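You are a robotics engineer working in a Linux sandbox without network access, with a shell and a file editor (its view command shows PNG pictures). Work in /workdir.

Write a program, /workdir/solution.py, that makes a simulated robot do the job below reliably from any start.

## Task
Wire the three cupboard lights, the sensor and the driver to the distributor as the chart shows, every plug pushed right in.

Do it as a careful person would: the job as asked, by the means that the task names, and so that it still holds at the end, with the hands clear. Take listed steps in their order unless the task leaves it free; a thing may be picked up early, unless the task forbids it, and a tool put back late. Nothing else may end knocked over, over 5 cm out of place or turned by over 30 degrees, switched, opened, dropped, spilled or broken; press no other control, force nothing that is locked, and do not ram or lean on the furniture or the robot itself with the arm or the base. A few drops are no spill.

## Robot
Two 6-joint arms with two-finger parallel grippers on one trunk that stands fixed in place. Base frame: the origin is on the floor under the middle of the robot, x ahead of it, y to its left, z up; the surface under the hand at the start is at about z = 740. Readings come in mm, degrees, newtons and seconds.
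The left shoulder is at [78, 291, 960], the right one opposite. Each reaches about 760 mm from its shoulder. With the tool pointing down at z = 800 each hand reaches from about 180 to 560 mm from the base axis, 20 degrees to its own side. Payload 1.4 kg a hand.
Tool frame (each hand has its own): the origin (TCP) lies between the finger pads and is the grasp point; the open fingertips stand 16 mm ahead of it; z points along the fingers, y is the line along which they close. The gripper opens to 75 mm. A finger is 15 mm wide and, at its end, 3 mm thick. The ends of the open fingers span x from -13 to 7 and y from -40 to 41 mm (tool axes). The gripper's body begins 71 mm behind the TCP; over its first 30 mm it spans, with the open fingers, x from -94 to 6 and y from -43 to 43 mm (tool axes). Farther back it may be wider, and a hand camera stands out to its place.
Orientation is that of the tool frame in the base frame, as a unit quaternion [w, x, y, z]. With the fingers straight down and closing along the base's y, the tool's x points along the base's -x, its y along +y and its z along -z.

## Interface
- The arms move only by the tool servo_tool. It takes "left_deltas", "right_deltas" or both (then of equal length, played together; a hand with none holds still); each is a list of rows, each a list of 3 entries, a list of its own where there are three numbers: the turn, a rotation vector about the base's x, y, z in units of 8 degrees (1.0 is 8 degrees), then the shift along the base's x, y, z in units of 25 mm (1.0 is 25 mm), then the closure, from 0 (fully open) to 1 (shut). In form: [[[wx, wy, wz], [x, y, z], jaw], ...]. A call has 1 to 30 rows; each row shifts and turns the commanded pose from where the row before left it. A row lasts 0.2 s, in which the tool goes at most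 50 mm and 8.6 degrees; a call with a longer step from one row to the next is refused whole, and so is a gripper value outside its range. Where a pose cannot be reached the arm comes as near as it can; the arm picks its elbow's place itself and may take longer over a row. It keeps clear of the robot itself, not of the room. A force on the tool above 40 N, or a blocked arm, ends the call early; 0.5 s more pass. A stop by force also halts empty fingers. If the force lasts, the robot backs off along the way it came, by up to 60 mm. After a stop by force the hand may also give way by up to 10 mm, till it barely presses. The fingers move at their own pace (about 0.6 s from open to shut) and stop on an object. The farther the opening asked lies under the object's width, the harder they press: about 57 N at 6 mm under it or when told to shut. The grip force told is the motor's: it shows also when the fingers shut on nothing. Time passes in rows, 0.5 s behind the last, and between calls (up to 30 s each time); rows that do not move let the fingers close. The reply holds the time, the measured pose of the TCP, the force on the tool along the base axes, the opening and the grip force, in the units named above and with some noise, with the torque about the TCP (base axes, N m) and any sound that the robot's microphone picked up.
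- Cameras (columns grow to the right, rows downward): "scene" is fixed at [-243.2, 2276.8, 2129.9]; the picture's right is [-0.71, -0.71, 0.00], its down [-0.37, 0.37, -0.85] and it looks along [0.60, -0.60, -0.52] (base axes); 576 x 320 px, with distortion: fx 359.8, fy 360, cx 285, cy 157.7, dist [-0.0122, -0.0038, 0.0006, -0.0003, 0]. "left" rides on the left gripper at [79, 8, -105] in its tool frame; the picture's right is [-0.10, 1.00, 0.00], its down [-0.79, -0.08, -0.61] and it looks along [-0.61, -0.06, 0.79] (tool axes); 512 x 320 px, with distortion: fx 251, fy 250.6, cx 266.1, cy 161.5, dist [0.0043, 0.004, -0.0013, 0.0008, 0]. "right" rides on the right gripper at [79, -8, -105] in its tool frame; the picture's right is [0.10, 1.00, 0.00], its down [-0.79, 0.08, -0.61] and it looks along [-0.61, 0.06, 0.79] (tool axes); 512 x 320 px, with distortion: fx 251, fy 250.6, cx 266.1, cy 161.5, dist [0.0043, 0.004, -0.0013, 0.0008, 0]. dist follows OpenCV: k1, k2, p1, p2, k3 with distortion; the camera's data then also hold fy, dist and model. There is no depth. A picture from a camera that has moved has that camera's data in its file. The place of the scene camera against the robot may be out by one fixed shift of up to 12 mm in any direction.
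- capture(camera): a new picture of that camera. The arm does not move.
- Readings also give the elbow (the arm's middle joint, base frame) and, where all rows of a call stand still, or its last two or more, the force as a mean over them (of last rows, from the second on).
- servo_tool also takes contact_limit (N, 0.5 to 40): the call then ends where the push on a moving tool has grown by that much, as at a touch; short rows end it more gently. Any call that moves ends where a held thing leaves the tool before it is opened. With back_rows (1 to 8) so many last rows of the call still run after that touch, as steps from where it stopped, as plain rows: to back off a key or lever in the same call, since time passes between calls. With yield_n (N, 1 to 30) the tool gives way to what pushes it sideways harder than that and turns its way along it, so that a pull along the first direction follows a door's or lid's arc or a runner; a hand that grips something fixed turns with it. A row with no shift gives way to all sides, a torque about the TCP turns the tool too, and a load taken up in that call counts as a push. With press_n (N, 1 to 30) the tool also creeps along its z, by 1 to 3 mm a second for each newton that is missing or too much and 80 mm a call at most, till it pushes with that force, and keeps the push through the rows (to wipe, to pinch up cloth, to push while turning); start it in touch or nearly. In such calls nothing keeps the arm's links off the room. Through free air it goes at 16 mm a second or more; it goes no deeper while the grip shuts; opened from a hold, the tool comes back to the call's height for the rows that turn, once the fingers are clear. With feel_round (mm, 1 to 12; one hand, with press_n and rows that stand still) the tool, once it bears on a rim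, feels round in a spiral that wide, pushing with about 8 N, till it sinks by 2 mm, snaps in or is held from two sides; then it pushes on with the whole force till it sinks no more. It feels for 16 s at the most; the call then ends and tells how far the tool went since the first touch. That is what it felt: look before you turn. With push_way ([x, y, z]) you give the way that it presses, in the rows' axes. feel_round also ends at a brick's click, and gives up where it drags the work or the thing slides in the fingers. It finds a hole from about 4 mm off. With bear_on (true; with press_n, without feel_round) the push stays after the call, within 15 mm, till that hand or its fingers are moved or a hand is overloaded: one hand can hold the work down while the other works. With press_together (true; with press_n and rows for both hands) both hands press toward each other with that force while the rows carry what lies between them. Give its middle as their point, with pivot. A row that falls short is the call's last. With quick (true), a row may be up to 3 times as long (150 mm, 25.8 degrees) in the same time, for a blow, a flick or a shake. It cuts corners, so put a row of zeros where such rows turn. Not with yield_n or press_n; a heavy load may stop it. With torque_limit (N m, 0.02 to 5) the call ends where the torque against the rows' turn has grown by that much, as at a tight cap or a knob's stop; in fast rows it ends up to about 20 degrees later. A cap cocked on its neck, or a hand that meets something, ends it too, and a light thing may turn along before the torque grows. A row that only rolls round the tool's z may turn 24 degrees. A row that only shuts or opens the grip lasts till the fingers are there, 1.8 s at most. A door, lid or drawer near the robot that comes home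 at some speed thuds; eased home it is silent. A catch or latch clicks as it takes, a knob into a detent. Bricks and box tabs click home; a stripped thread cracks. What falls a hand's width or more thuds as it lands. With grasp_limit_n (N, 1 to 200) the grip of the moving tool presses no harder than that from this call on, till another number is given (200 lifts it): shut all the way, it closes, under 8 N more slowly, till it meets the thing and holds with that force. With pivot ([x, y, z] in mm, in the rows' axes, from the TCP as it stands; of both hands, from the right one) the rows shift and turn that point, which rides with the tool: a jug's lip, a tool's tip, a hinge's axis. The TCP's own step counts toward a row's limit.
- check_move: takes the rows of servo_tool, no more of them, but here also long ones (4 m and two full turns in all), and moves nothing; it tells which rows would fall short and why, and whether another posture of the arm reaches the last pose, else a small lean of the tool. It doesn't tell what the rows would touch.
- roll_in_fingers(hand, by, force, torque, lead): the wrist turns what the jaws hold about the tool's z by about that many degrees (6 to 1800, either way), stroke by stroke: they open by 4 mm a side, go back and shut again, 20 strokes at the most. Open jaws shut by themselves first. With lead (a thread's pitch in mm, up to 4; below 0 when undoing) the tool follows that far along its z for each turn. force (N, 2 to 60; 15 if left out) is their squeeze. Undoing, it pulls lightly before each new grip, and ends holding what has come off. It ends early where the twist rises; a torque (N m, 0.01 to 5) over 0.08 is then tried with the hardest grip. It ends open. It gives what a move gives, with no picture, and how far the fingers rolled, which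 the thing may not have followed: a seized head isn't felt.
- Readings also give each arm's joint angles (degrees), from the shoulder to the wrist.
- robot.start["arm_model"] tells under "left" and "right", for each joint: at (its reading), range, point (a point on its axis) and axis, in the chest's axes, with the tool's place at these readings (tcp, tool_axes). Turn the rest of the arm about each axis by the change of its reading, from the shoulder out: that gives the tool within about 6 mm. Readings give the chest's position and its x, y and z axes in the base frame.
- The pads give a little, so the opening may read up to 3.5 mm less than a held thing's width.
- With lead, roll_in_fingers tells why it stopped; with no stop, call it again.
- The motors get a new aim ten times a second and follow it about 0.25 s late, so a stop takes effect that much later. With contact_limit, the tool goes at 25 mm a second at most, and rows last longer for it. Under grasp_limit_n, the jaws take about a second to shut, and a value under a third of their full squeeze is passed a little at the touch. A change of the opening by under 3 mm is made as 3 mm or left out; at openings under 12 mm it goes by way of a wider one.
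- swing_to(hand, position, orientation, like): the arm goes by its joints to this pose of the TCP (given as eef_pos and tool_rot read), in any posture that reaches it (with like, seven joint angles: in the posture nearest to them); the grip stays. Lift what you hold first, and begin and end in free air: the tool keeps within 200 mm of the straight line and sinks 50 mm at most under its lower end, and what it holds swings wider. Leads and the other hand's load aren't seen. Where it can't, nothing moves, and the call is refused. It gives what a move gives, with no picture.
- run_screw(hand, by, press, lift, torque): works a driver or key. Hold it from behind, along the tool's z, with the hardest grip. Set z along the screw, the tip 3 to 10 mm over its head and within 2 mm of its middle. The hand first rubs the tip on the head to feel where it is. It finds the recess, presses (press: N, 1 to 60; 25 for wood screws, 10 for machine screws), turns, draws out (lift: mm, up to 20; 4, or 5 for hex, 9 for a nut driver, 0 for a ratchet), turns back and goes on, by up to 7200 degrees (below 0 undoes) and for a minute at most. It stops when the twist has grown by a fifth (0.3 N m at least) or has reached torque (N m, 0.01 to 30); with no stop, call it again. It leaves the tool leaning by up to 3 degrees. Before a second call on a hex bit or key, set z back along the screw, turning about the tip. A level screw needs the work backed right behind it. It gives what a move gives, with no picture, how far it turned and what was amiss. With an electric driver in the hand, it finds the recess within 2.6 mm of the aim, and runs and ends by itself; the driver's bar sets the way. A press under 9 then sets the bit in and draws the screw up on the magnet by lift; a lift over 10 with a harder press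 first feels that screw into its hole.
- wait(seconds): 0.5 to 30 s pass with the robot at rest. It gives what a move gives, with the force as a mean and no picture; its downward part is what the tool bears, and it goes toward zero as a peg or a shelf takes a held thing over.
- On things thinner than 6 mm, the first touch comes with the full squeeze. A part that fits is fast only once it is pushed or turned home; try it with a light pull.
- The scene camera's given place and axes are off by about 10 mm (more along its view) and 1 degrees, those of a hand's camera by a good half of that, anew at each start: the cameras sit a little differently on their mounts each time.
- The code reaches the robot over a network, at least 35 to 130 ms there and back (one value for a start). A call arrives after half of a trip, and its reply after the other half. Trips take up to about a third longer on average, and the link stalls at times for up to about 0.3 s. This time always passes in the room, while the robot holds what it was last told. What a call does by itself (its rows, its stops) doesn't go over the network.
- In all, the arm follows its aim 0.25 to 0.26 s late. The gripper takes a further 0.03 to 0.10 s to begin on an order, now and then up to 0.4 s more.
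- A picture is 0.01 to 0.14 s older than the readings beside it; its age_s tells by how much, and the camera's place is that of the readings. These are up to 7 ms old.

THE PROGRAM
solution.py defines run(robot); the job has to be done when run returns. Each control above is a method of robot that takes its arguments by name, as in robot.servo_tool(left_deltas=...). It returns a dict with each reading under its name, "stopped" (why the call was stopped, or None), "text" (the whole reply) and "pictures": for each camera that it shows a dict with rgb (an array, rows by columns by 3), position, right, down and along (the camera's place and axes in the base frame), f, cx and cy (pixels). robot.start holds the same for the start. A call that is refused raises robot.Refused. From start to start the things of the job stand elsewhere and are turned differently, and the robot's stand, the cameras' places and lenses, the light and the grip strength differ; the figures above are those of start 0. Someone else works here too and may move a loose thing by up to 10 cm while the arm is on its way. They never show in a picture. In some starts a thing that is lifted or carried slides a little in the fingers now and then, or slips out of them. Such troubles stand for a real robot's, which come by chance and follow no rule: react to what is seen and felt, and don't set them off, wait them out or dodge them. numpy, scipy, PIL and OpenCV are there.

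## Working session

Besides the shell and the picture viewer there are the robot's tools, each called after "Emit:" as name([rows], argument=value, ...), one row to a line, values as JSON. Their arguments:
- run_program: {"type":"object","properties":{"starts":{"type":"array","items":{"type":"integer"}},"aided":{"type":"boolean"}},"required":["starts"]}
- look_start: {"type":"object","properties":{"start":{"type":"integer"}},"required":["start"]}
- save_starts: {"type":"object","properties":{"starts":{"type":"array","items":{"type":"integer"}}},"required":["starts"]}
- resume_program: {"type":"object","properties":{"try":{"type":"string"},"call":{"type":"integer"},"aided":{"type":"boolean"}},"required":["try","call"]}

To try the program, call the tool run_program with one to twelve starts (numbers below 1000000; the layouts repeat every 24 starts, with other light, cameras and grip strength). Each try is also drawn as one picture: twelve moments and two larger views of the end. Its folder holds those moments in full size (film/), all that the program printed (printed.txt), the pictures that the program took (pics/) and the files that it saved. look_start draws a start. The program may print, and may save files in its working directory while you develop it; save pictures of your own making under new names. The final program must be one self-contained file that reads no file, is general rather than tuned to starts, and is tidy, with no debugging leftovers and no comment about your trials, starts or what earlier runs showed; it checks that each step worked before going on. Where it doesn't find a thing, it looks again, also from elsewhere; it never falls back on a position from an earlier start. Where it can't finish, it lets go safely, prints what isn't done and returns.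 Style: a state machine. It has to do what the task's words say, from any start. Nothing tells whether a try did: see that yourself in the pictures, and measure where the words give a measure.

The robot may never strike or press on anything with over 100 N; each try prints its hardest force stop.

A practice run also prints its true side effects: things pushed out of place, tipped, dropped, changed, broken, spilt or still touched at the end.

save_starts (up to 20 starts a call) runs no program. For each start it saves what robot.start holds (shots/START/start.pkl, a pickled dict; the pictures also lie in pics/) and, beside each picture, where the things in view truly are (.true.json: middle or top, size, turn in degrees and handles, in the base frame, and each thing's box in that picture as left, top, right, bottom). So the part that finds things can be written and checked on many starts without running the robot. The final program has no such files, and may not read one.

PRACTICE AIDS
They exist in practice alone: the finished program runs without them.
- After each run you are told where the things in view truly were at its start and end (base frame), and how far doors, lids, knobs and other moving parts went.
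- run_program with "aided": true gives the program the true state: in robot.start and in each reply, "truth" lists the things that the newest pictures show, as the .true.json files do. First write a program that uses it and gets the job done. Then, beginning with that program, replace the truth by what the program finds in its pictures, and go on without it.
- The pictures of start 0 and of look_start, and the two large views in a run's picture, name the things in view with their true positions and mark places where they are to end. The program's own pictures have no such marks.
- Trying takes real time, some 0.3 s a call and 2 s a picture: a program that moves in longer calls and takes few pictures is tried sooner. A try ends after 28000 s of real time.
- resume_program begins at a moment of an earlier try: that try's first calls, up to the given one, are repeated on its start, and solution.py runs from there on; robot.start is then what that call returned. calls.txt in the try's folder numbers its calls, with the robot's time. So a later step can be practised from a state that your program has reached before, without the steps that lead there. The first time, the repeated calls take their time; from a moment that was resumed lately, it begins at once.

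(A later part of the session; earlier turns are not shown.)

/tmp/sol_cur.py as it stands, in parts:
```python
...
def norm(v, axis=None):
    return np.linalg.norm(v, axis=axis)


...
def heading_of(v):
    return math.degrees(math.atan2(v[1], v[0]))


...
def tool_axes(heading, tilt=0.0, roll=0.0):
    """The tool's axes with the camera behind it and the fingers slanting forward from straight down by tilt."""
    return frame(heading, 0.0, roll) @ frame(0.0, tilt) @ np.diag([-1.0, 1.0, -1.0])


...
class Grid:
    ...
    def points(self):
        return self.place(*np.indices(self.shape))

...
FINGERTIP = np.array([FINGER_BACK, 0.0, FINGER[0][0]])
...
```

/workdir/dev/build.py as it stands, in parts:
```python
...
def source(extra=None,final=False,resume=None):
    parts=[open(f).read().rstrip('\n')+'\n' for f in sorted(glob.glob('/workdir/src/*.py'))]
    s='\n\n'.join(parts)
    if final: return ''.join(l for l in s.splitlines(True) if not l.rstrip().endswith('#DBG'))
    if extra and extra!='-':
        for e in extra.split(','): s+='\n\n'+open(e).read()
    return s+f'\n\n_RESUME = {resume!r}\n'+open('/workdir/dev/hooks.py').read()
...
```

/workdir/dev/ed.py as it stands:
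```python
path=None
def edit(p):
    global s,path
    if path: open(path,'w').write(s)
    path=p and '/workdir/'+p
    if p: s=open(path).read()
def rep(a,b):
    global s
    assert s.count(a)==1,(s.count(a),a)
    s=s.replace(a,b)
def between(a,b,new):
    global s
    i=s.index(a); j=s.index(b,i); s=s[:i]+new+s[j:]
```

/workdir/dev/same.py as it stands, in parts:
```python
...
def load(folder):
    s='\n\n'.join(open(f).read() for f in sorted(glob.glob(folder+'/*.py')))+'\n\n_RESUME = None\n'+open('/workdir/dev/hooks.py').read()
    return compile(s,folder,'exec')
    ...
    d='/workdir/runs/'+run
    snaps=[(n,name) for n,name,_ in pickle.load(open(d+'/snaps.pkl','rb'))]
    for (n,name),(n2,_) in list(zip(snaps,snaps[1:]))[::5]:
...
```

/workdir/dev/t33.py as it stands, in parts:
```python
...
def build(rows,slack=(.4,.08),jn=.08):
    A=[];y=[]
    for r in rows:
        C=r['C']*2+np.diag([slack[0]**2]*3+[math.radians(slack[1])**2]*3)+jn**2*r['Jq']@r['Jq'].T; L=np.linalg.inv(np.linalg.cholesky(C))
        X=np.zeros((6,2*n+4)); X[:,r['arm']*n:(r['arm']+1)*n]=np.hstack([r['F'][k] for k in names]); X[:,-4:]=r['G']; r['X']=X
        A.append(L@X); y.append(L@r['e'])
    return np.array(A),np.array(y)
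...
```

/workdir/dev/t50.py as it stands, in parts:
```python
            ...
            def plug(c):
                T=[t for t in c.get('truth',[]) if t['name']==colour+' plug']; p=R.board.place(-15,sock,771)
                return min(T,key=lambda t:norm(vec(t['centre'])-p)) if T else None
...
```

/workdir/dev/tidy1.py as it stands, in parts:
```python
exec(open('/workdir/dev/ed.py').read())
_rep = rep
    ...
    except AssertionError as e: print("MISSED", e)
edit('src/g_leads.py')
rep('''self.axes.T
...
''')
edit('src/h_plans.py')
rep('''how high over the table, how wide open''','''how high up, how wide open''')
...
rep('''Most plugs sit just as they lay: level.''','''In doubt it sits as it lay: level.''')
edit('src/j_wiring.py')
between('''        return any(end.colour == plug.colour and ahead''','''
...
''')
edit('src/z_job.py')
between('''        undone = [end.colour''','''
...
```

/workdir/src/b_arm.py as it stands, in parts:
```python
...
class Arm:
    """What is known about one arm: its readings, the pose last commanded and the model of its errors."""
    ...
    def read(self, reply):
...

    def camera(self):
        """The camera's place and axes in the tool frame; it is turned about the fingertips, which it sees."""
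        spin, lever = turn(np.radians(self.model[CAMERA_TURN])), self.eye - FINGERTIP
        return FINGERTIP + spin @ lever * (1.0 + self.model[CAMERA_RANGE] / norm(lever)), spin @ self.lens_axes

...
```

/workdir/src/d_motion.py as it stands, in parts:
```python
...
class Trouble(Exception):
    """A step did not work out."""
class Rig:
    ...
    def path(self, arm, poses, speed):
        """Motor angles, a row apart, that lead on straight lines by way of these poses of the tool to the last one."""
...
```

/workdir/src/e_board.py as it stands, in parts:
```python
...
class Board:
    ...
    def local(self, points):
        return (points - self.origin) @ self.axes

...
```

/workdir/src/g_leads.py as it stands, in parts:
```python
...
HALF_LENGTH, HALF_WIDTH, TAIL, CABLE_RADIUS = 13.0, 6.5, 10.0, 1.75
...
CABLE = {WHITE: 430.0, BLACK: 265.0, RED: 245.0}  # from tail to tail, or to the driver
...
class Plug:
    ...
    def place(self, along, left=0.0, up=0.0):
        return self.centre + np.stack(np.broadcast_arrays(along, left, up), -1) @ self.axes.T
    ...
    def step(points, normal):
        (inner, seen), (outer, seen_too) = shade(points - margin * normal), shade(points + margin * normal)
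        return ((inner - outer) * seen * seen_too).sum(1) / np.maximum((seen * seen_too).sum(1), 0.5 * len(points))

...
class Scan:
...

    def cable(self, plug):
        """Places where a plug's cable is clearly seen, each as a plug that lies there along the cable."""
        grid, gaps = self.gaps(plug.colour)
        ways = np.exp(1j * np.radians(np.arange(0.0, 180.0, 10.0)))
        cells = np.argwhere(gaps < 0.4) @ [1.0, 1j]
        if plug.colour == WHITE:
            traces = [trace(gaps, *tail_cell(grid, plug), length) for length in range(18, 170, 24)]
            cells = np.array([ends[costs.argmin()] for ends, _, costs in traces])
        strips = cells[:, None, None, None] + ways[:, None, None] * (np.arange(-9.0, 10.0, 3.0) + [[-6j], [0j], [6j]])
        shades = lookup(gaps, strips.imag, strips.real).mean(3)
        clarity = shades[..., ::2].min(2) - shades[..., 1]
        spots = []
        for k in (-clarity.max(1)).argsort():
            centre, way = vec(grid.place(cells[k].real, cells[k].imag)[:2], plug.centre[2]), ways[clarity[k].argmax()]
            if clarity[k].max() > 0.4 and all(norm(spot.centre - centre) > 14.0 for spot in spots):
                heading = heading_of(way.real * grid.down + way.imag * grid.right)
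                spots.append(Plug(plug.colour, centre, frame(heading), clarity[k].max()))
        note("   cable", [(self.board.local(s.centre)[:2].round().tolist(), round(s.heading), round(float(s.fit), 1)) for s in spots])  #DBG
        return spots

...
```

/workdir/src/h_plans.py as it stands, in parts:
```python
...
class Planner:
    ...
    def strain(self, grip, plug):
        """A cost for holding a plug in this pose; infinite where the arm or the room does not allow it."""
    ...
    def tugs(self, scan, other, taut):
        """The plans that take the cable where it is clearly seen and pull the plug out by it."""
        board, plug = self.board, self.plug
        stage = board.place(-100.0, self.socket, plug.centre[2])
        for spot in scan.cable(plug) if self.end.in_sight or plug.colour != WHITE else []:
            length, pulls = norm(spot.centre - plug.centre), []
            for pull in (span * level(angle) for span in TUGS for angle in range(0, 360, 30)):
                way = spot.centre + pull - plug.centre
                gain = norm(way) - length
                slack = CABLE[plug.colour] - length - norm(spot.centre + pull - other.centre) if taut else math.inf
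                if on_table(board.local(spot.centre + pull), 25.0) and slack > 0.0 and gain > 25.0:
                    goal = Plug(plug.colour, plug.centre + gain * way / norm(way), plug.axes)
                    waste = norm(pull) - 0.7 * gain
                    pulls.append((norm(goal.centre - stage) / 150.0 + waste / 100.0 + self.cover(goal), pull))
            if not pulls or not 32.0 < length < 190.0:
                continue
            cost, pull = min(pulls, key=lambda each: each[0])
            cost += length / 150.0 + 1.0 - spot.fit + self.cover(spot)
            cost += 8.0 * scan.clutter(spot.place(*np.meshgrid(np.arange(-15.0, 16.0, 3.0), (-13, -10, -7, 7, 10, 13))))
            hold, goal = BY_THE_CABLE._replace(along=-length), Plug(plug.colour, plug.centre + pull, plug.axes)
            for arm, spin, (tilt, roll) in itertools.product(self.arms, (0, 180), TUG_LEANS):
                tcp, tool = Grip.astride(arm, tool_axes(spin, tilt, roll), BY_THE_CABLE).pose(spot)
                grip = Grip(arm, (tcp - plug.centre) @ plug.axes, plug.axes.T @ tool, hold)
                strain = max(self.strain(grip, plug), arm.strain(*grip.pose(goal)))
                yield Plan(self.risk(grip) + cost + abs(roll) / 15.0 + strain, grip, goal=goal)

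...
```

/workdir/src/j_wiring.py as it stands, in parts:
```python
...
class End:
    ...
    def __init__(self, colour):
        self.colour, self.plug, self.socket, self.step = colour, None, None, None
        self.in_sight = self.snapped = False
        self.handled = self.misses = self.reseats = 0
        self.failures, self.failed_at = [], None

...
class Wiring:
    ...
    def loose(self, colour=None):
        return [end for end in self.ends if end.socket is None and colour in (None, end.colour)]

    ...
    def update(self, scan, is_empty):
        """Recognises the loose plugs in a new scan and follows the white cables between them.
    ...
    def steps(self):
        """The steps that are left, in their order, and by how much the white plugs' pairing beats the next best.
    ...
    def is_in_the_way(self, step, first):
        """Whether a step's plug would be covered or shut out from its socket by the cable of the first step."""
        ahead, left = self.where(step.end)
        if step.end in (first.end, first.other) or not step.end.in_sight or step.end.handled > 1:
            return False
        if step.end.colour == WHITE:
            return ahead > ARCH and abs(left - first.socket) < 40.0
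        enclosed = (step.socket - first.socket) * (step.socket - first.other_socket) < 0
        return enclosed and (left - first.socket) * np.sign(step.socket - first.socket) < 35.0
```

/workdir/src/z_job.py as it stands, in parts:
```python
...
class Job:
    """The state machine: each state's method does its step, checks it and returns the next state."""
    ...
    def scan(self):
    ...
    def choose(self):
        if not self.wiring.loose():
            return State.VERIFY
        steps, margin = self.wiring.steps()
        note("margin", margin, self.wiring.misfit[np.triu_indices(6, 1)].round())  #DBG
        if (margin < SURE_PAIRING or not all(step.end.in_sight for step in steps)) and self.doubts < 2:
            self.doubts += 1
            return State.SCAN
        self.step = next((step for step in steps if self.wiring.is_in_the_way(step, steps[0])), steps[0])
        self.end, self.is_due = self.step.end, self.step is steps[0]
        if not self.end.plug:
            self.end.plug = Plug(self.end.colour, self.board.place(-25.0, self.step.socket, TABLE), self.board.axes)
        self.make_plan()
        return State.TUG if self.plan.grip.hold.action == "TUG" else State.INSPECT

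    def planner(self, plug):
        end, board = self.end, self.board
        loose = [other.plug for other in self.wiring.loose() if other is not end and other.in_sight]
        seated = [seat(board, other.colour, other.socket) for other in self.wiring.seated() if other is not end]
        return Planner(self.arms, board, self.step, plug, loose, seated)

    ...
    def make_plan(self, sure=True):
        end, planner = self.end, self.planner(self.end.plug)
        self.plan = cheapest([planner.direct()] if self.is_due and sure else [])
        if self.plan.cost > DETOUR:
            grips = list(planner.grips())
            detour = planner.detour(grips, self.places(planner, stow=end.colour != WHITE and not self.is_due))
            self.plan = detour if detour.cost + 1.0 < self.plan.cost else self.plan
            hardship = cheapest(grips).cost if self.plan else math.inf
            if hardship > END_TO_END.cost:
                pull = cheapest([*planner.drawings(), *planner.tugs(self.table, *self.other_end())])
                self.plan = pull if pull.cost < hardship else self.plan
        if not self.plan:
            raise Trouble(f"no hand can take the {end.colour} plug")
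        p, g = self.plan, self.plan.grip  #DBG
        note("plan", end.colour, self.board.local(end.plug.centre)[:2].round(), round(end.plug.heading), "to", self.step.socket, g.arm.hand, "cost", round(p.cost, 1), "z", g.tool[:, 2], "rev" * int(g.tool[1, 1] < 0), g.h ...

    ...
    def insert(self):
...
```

```bash
cd /workdir && cat > dev/far.py <<'E'
"""how far the other end of a lead moves when the first end is plugged in"""
import sys,types,glob,pickle,io; sys.path.insert(0,'/workdir/dev'); import build, numpy as np
m=types.ModuleType('sol'); exec(compile(build.source(),'cur','exec'),m.__dict__)
np.set_printoptions(precision=0,suppress=True)
class U(pickle.Unpickler):
    def persistent_load(s,p): return getattr(m,p[1]) if p[0]=='class' else None
for d in sorted(glob.glob('/workdir/runs/03[23]_*')):
    snaps=pickle.load(open(d+'/snaps.pkl','rb')); last=None; out=[]; first=None
    for n,name,sn in snaps:
        if name!='CHOOSE': continue
        j=U(io.BytesIO(sn['job'])).load(); w=j['wiring']; b=j['board']
        now=[(e.socket,e.handled,e.plug and b.local(e.plug.centre)[:2]) for e in w.ends]
        if last:
            for k,e in enumerate(w.ends[:8]):
                if e.socket is not None and last[k][0] is None and e.step.other.socket is None:
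                    o=w.ends.index(e.step.other)
                    if last[o][2] is not None: out.append(f"{e.socket:.0f}: {last[k][2]} other {last[o][2]}>{now[o][2]}")
        last=now
    print(d[-3:],int(d[-3:])%24,' | '.join(out[:3]))
E
python3 dev/far.py
```

```text
193 1 48: [-104. -144.] other [-42. 326.]>[-48. 376.] | -16: [-179. -120.] other [-169.  352.]>[-167.  369.] | -48: [-127.  274.] other [-217. -180.]>[-224. -212.]
194 2 48: [-109.  -60.] other [-25. 407.]>[-18. 435.] | -16: [-175.  -66.] other [-91. 399.]>[-91. 397.] | -48: [-161.  300.] other [-123. -131.]>[-129. -182.]
195 3 48: [-110. -119.] other [-112.  354.]>[-114.  368.] | -16: [-159. -121.] other [-142.  352.]>[-138.  384.] | -48: [-179.  343.] other [-207. -130.]>[-205. -207.]
196 4 48: [ -86. -226.] other [-22. 240.]>[-20. 250.] | -16: [ -26. -185.] other [-133.  273.]>[-133.  275.] | -48: [-214.  310.] other [-199. -164.]>[-186. -246.]
198 6 48: [-176.  -97.] other [-37. 354.]>[-48. 357.] | -16: [-116. -113.] other [-116.  360.]>[-118.  379.] | -48: [-210.  283.] other [-128. -184.]>[ -90. -245.]
199 7 48: [ -89. -172.] other [-17. 296.]>[-29. 313.] | -16: [-199. -159.] other [-158.  314.]>[-147.  363.] | -48: [-220.  250.] other [-220. -223.]>[-213. -285.]
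203 11 48: [-133. -133.] other [-27. 360.]>[-28. 302.] | -16: [-117. -160.] other [-100.  322.]>[-108.  313.] | -48: [-148.  314.] other [-191. -135.]>[-192. -149.]
206 14 48: [-132.  -93.] other [-14. 363.]>[-14. 363.] | -16: [ -77. -132.] other [-143.  334.]>[-144.  338.] | -48: [-176.  243.] other [ -81. -221.]>[ -72. -257.]
207 15 48: [ -97. -145.] other [-116.  328.]>[-114.  333.] | -16: [-172.  -59.] other [-153.  415.]>[-151.  396.] | -48: [-157.  325.] other [-200. -146.]>[-202. -161.]
209 17 48: [-178.  -96.] other [-57. 362.]>[-48. 406.] | -16: [-146. -164.] other [-156.  309.]>[-152.  356.] | -48: [-153.  263.] other [-103. -189.]>[-108. -189.]
211 19 48: [ -73. -130.] other [-148.  338.]>[-148.  340.] | -16: [-125. -129.] other [-185.  342.]>[-186.  378.] | -48: [-193.  243.] other [-211. -231.]>[-207. -296.]
212 20 48: [ -77. -129.] other [-18. 338.]>[-32. 345.] | -16: [ -41. -164.] other [-133.  302.]>[-134.  310.] | -48: [-146.  410.] other [-151.  -64.]>[-127. -171.]
216 0 48: [ -70. -131.] other [-120.  340.]>[-120.  342.] | -16: [-103. -241.] other [-122.  233.]>[-133.  307.] | -48: [-176.  299.] other [-224. -172.]>[-226. -236.]
218 2 48: [-109.  -60.] other [-25. 407.]>[-19. 427.] | -16: [-175.  -65.] other [-90. 398.]>[-90. 397.] | -48: [-141.  340.] other [-122. -131.]>[-128. -175.]
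220 4 48: [ -86. -226.] other [-22. 240.]>[-20. 251.] | -16: [-77. -84.] other [-148.  347.]>[-157.  369.] | -48: [-214.  310.] other [-199. -164.]>[-187. -243.]
221 5 48: [ -84. -220.] other [-91. 253.]>[-92. 254.] | -16: [-144.  -86.] other [-35. 376.]>[-30. 391.] | -48: [-172.  310.] other [-209. -163.]>[-207. -248.]
224 8 48: [ -98. -217.] other [-10. 246.]>[-20. 309.] | -16: [ -92. -121.] other [-170.  347.]>[-171.  358.] | -48: [-216.  370.] other [-167. -102.]>[-141. -196.]
225 9 48: [-125.  -55.] other [-13. 404.]>[ -6. 426.] | -16: [-147.  -81.] other [-188.  388.]>[-187.  384.] | -48: [-110.  225.] other [-210. -238.]>[-228. -295.]
227 11 48: [-127. -125.] other [-27. 360.]>[-34. 306.] | -16: [-117. -161.] other [-100.  322.]>[-108.  311.] | -48: [-203.  316.] other [-195.  -87.]>[-171. -144.]
229 13 48: [ -51. -103.] other [ -8. 326.]>[ -8. 326.] | -16: [-144.  -68.] other [-27. 392.]>[-27. 389.] | -48: [-197.  339.] other [-207. -135.]>[-202. -214.]
232 16 48: [-46. -69.] other [ -6. 404.]>[ -2. 430.] | -16: [-186. -139.] other [-212.  334.]>[-213.  361.] | -48: [-134. -173.] other [-171. -304.]>[-179. -293.]
236 20 48: [ -76. -129.] other [-18. 338.]>[-33. 347.] | -16: [-152.  -64.] other [-147.  410.]>[-148.  388.] | -48: [-96. 316.] other [-132.  252.]>[-115.  250.]
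237 21 48: [-104. -219.] other [-101.  256.]>[-78. 357.] | -16: [-178. -164.] other [-148.  308.]>[-147.  318.] | -48: [-181.  345.] other [-223. -127.]>[-225. -183.]
239 23 48: [-34. -68.] other [-101.  320.]>[-102.  320.] | -16: [-90. -20.] other [-55. 447.]>[-40. 393.] | -48: [-168.  358.] other [-172. -115.]>[-161. -177.]
```

```bash
cd /workdir && python3 dev/fpic.py 039_start251 470 -290 88 250 1 3 12
```

```text
25 ['88', '90', '92', '94', '98', '112', '114', '116', '118', '128', '150', '152', '154', '177', '179', '181', '183', '193', '213', '215', '217', '235', '237', '239', '241']
```

View /workdir/view/a.png

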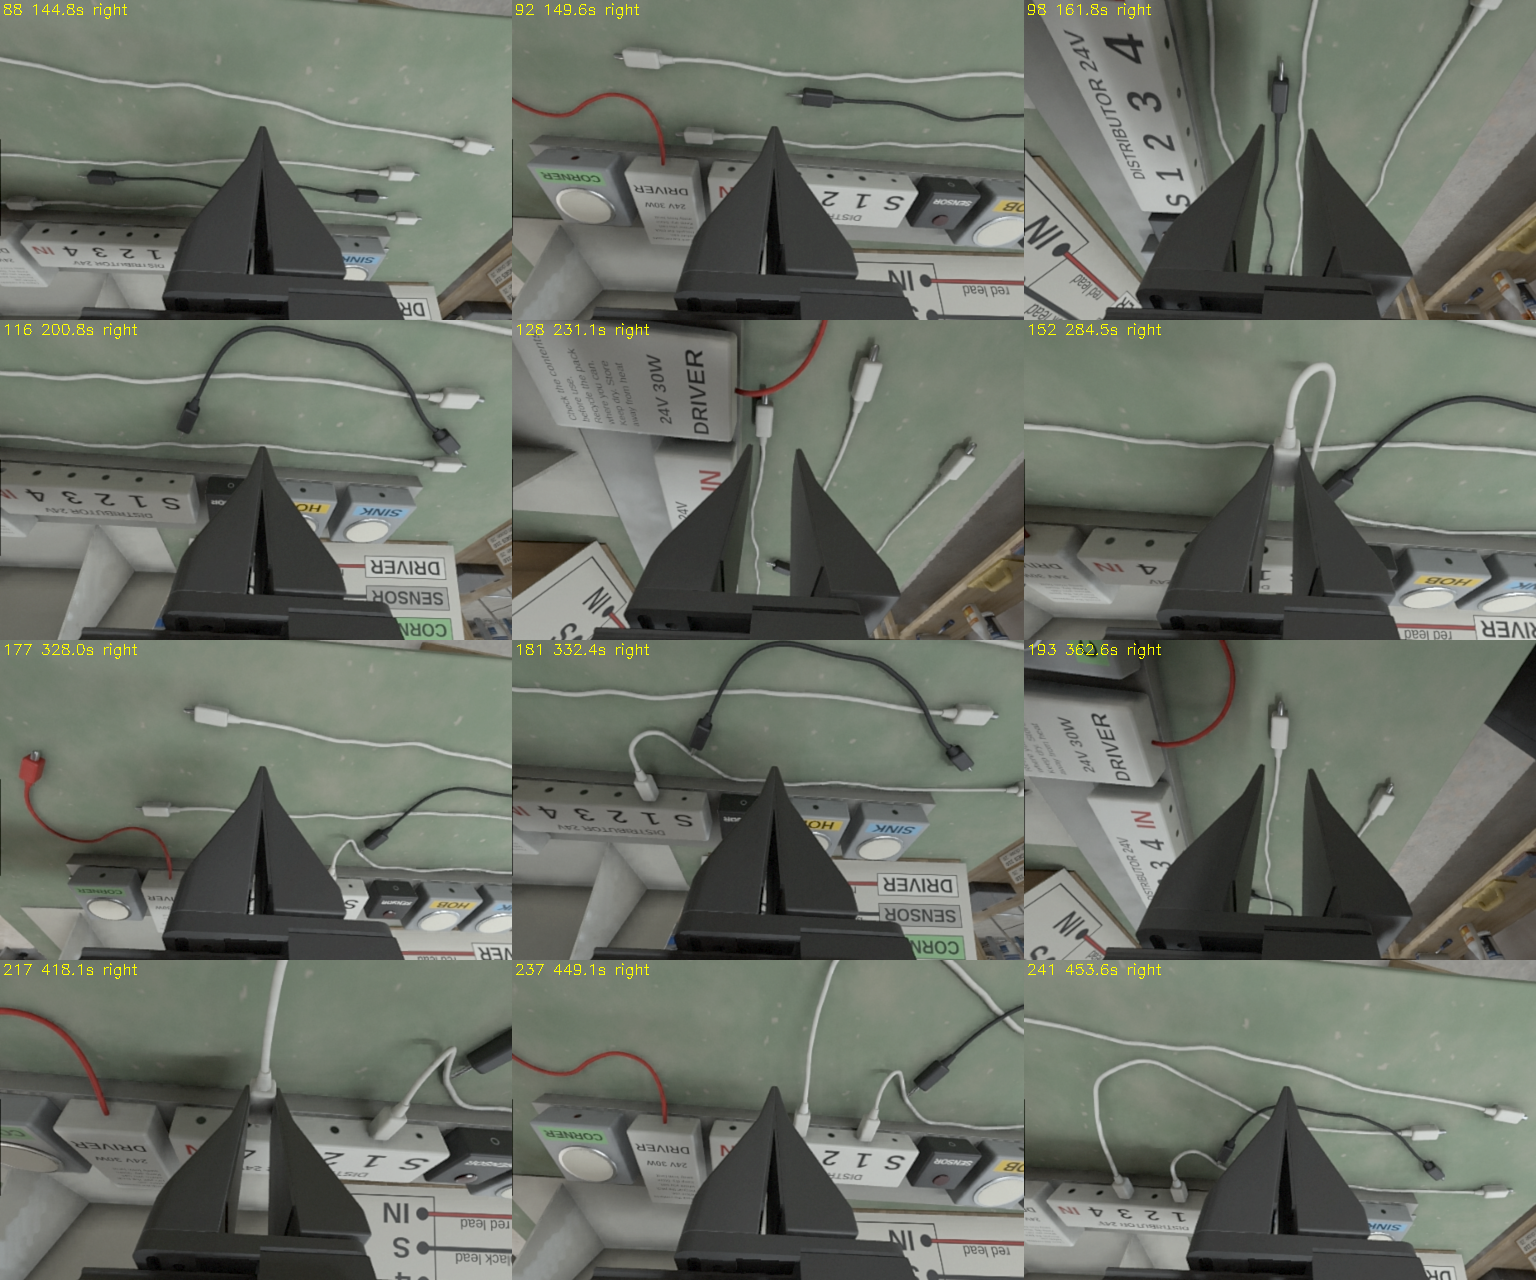

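```bash
cd /workdir && cat > dev/e1.py <<'E'
exec(open('/workdir/dev/ed.py').read())
edit('src/b_arm.py')
rep('''    def camera(self):''','''    def reaches(self, point):
        """Whether the fingers get to a place on the table when they slant toward it."""
        slant = tool_axes(heading_of(point - self.chain.points[0]), 42.0)
        return self.strain(point - slant @ FINGERTIP, slant) < math.inf

    def camera(self):''')
edit('src/g_leads.py')
rep('''    def cable(self, plug):
        """Places where a plug's cable is clearly seen, each as a plug that lies there along the cable."""''','''    def cable(self, plug, reach):
        """Places near a plug where its cable is clearly seen, each as a plug that lies there along the cable."""''')
rep('''for length in range(18, 170, 24)]''','''for length in np.arange(18, reach - TAIL, 24)]''')
rep('''        spots = []
        for k in (-clarity''','''        spots = []
        for k in (-clarity''')
rep('''clarity[k].max()))
        return spots
''','''clarity[k].max()))
        return [spot for spot in spots if 32.0 < norm(spot.centre - plug.centre) < reach]
''')
edit('src/h_plans.py')
rep('''        for spot in scan.cable(plug) if self.end.in_sight''','''        reach = 190.0 if any(arm.reaches(plug.centre) for arm in self.arms) else 290.0
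        for spot in scan.cable(plug, reach) if self.end.in_sight''')
rep('''            if not pulls or not 32.0 < length < 190.0:
''','''            if not pulls:
''')
edit('src/j_wiring.py')
rep('''self.handled = self.misses = self.reseats = 0''','''self.handled = self.balks = self.misses = self.reseats = 0''')
edit('src/z_job.py')
rep('''        self.step = next((step for step in steps if self.wiring.is_in_the_way(step, steps[0])), steps[0])
''','''        movable = [step for step in steps if step.end.in_sight and step.end.handled < 2 and step.end.balks < 2]
        step = next((each for each in movable if self.wiring.is_in_the_way(each, steps[0])), steps[0])
        self.step = next((each for each in movable if each.other is step.end and self.may_stray(each)), step)
''')
rep('''    def planner(self, plug):''','''    def may_stray(self, step):
        """Whether a step's plug could slide along the plate and out of reach when its lead's other end is moved."""
        plug, other = step.end.plug, step.other.plug
        is_straight = other and norm(plug.centre - other.centre) > CABLE[plug.colour]
        is_by_plate = self.board.local(plug.centre)[0] > -50.0
        return is_straight and is_by_plate and not any(arm.reaches(plug.place(100.0)) for arm in self.arms)

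    def planner(self, plug):''')
rep('''        if not self.plan:
            raise Trouble(f"no hand''','''        if not self.plan:
            end.balks += 1
            raise Trouble(f"no hand''')
edit('src/j_wiring.py')
rep('''        if step.end in (first.end, first.other) or not step.end.in_sight or step.end.handled > 1:
''','''        if step.end in (first.end, first.other):
''')
edit(None)
E
python3 dev/e1.py; sed -i 's/np.arange(18, reach - TAIL, 24)/np.arange(18, reach - 20, 24)/' src/g_leads.py; python3 dev/dry.py 033_start227 111 CHOOSE | cut -c1-250; python3 dev/dry.py 033_start227 82 CHOOSE | cut -c1-250
cat > dev/t54.py <<'E'
"""which first CHOOSE states would now pick another step"""
import sys,types,glob,pickle,io; sys.path.insert(0,'/workdir/dev'); import build, numpy as np
m=types.ModuleType('sol'); exec(compile(build.source(),'cur','exec'),m.__dict__)
class U(pickle.Unpickler):
    def persistent_load(s,p): return getattr(m,p[1]) if p[0]=='class' else None
for d in sorted(glob.glob('/workdir/runs/03[23]_*')):
    start=pickle.load(open(d+'/calls.pkl','rb'))[0]; arms=[m.Arm(start,h) for h in m.HANDS]
    for n,name,sn in pickle.load(open(d+'/snaps.pkl','rb')):
        if name!='CHOOSE': continue
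        job=m.Job.__new__(m.Job); job.__dict__.update(U(io.BytesIO(sn['job'])).load()); job.arms=arms
        if not job.wiring.loose(): continue
        hit=[(s.end.colour,job.board.local(s.end.plug.centre)[:2].round()) for s in job.wiring.steps()[0] if s.other and s.other.socket is None and s.end.in_sight and job.may_stray(s)]
        if hit: print(d[-3:],n,hit)
E
python3 dev/t54.py
```

```text
[111 182s] == CHOOSE
[111 182s] margin 76.02628772939957 [61. 61. 61. 12. 61. 15. 61. 61. 61. 61. 61. 61. 61. 32. 61.]
[111 182s] plan white [ -20. -114.] -135 to 48.0 right cost 9.9 z [-0.17364818  0.23824656 -0.95555475] rev PICK along -3 roll 0.0 goal ([-128.0, -126.0], -100)
[111 182s] == INSPECT
[82 121s] == CHOOSE
[82 121s] margin 52.97530617698135 [52. 52. 52. 20. 52. 20. 52. 52. 52. 52. 52. 52. 52. 32. 52.]
[82 121s] plan black [-70.  -6.] -138 to 80.0 right cost 3.0 z [-1.73648178e-01  2.12657685e-17 -9.84807753e-01] rev PICK along -3 roll 0.0 goal ([-56.0, 110.0], -58)
[82 121s] == INSPECTTraceback (most recent call last):
  File "/workdir/dev/e1.py", line 17, in <module>
    rep('''clarity[k].max()))
    ~~~^^^^^^^^^^^^^^^^^^^^^^
            return spots
            ^^^^^^^^^^^^
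    ''','''clarity[k].max()))
    ^^^^^^^^^^^^^^^^^^^^^^^^^
            return [spot for spot in spots if 32.0 < norm(spot.centre - plug.centre) < reach]
            ^^^^^^^^^^^^^^^^^^^^^^^^^^^^^^^^^^^^^^^^^^^^^^^^^^^^^^^^^^^^^^^^^^^^^^^^^^^^^^^^^
    ''')
    ^^^^
  File "<string>", line 9, in rep
AssertionError: (0, 'clarity[k].max()))\n        return spots\n')
Traceback (most recent call last):
  File "/workdir/dev/t54.py", line 12, in <module>
    hit=[(s.end.colour,job.board.local(s.end.plug.centre)[:2].round()) for s in job.wiring.steps()[0] if s.other and s.other.socket is None and s.end.in_sight and job.may_stray(s)]
                                                                                                                                                                   ^^^^^^^^^^^^^
AttributeError: 'Job' object has no attribute 'may_stray'
```

```bash
cd /workdir && ls && cat dev/e1.py && cmp solution.py old/final039.py && wc -l src/*.py solution.py
```

```text
dev
old
pics
runs
shots
solution.py
src
start0
view
exec(open('/workdir/dev/ed.py').read())
edit('src/b_arm.py')
rep('''    def camera(self):''','''    def reaches(self, point):
        """Whether the fingers get to a place on the table when they slant toward it."""
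        slant = tool_axes(heading_of(point - self.chain.points[0]), 42.0)
        return self.strain(point - slant @ FINGERTIP, slant) < math.inf

    def camera(self):''')
edit('src/g_leads.py')
rep('''    def cable(self, plug):
        """Places where a plug's cable is clearly seen, each as a plug that lies there along the cable."""''','''    def cable(self, plug, reach):
        """Places near a plug where its cable is clearly seen, each as a plug that lies there along the cable."""''')
rep('''for length in range(18, 170, 24)]''','''for length in np.arange(18, reach - TAIL, 24)]''')
rep('''        spots = []
        for k in (-clarity''','''        spots = []
        for k in (-clarity''')
rep('''clarity[k].max()))
        return spots
''','''clarity[k].max()))
        return [spot for spot in spots if 32.0 < norm(spot.centre - plug.centre) < reach]
''')
edit('src/h_plans.py')
rep('''        for spot in scan.cable(plug) if self.end.in_sight''','''        reach = 190.0 if any(arm.reaches(plug.centre) for arm in self.arms) else 290.0
        for spot in scan.cable(plug, reach) if self.end.in_sight''')
rep('''            if not pulls or not 32.0 < length < 190.0:
''','''            if not pulls:
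''')
edit('src/j_wiring.py')
rep('''self.handled = self.misses = self.reseats = 0''','''self.handled = self.balks = self.misses = self.reseats = 0''')
edit('src/z_job.py')
rep('''        self.step = next((step for step in steps if self.wiring.is_in_the_way(step, steps[0])), steps[0])
''','''        movable = [step for step in steps if step.end.in_sight and step.end.handled < 2 and step.end.balks < 2]
        step = next((each for each in movable if self.wiring.is_in_the_way(each, steps[0])), steps[0])
        self.step = next((each for each in movable if each.other is step.end and self.may_stray(each)), step)
''')
rep('''    def planner(self, plug):''','''    def may_stray(self, step):
        """Whether a step's plug could slide along the plate and out of reach when its lead's other end is moved."""
        plug, other = step.end.plug, step.other.plug
        is_straight = other and norm(plug.centre - other.centre) > CABLE[plug.colour]
        is_by_plate = self.board.local(plug.centre)[0] > -50.0
        return is_straight and is_by_plate and not any(arm.reaches(plug.place(100.0)) for arm in self.arms)

    def planner(self, plug):''')
rep('''        if not self.plan:
            raise Trouble(f"no hand''','''        if not self.plan:
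            end.balks += 1
            raise Trouble(f"no hand''')
edit('src/j_wiring.py')
rep('''        if step.end in (first.end, first.other) or not step.end.in_sight or step.end.handled > 1:
''','''        if step.end in (first.end, first.other):
''')
edit(None)
   213 src/a_geometry.py
   171 src/b_arm.py
   194 src/c_calibration.py
   194 src/d_motion.py
   146 src/e_board.py
    73 src/f_chart.py
   305 src/g_leads.py
   275 src/h_plans.py
    63 src/i_outlines.py
   149 src/j_wiring.py
   519 src/z_job.py
  2285 solution.py
  4587 total
```

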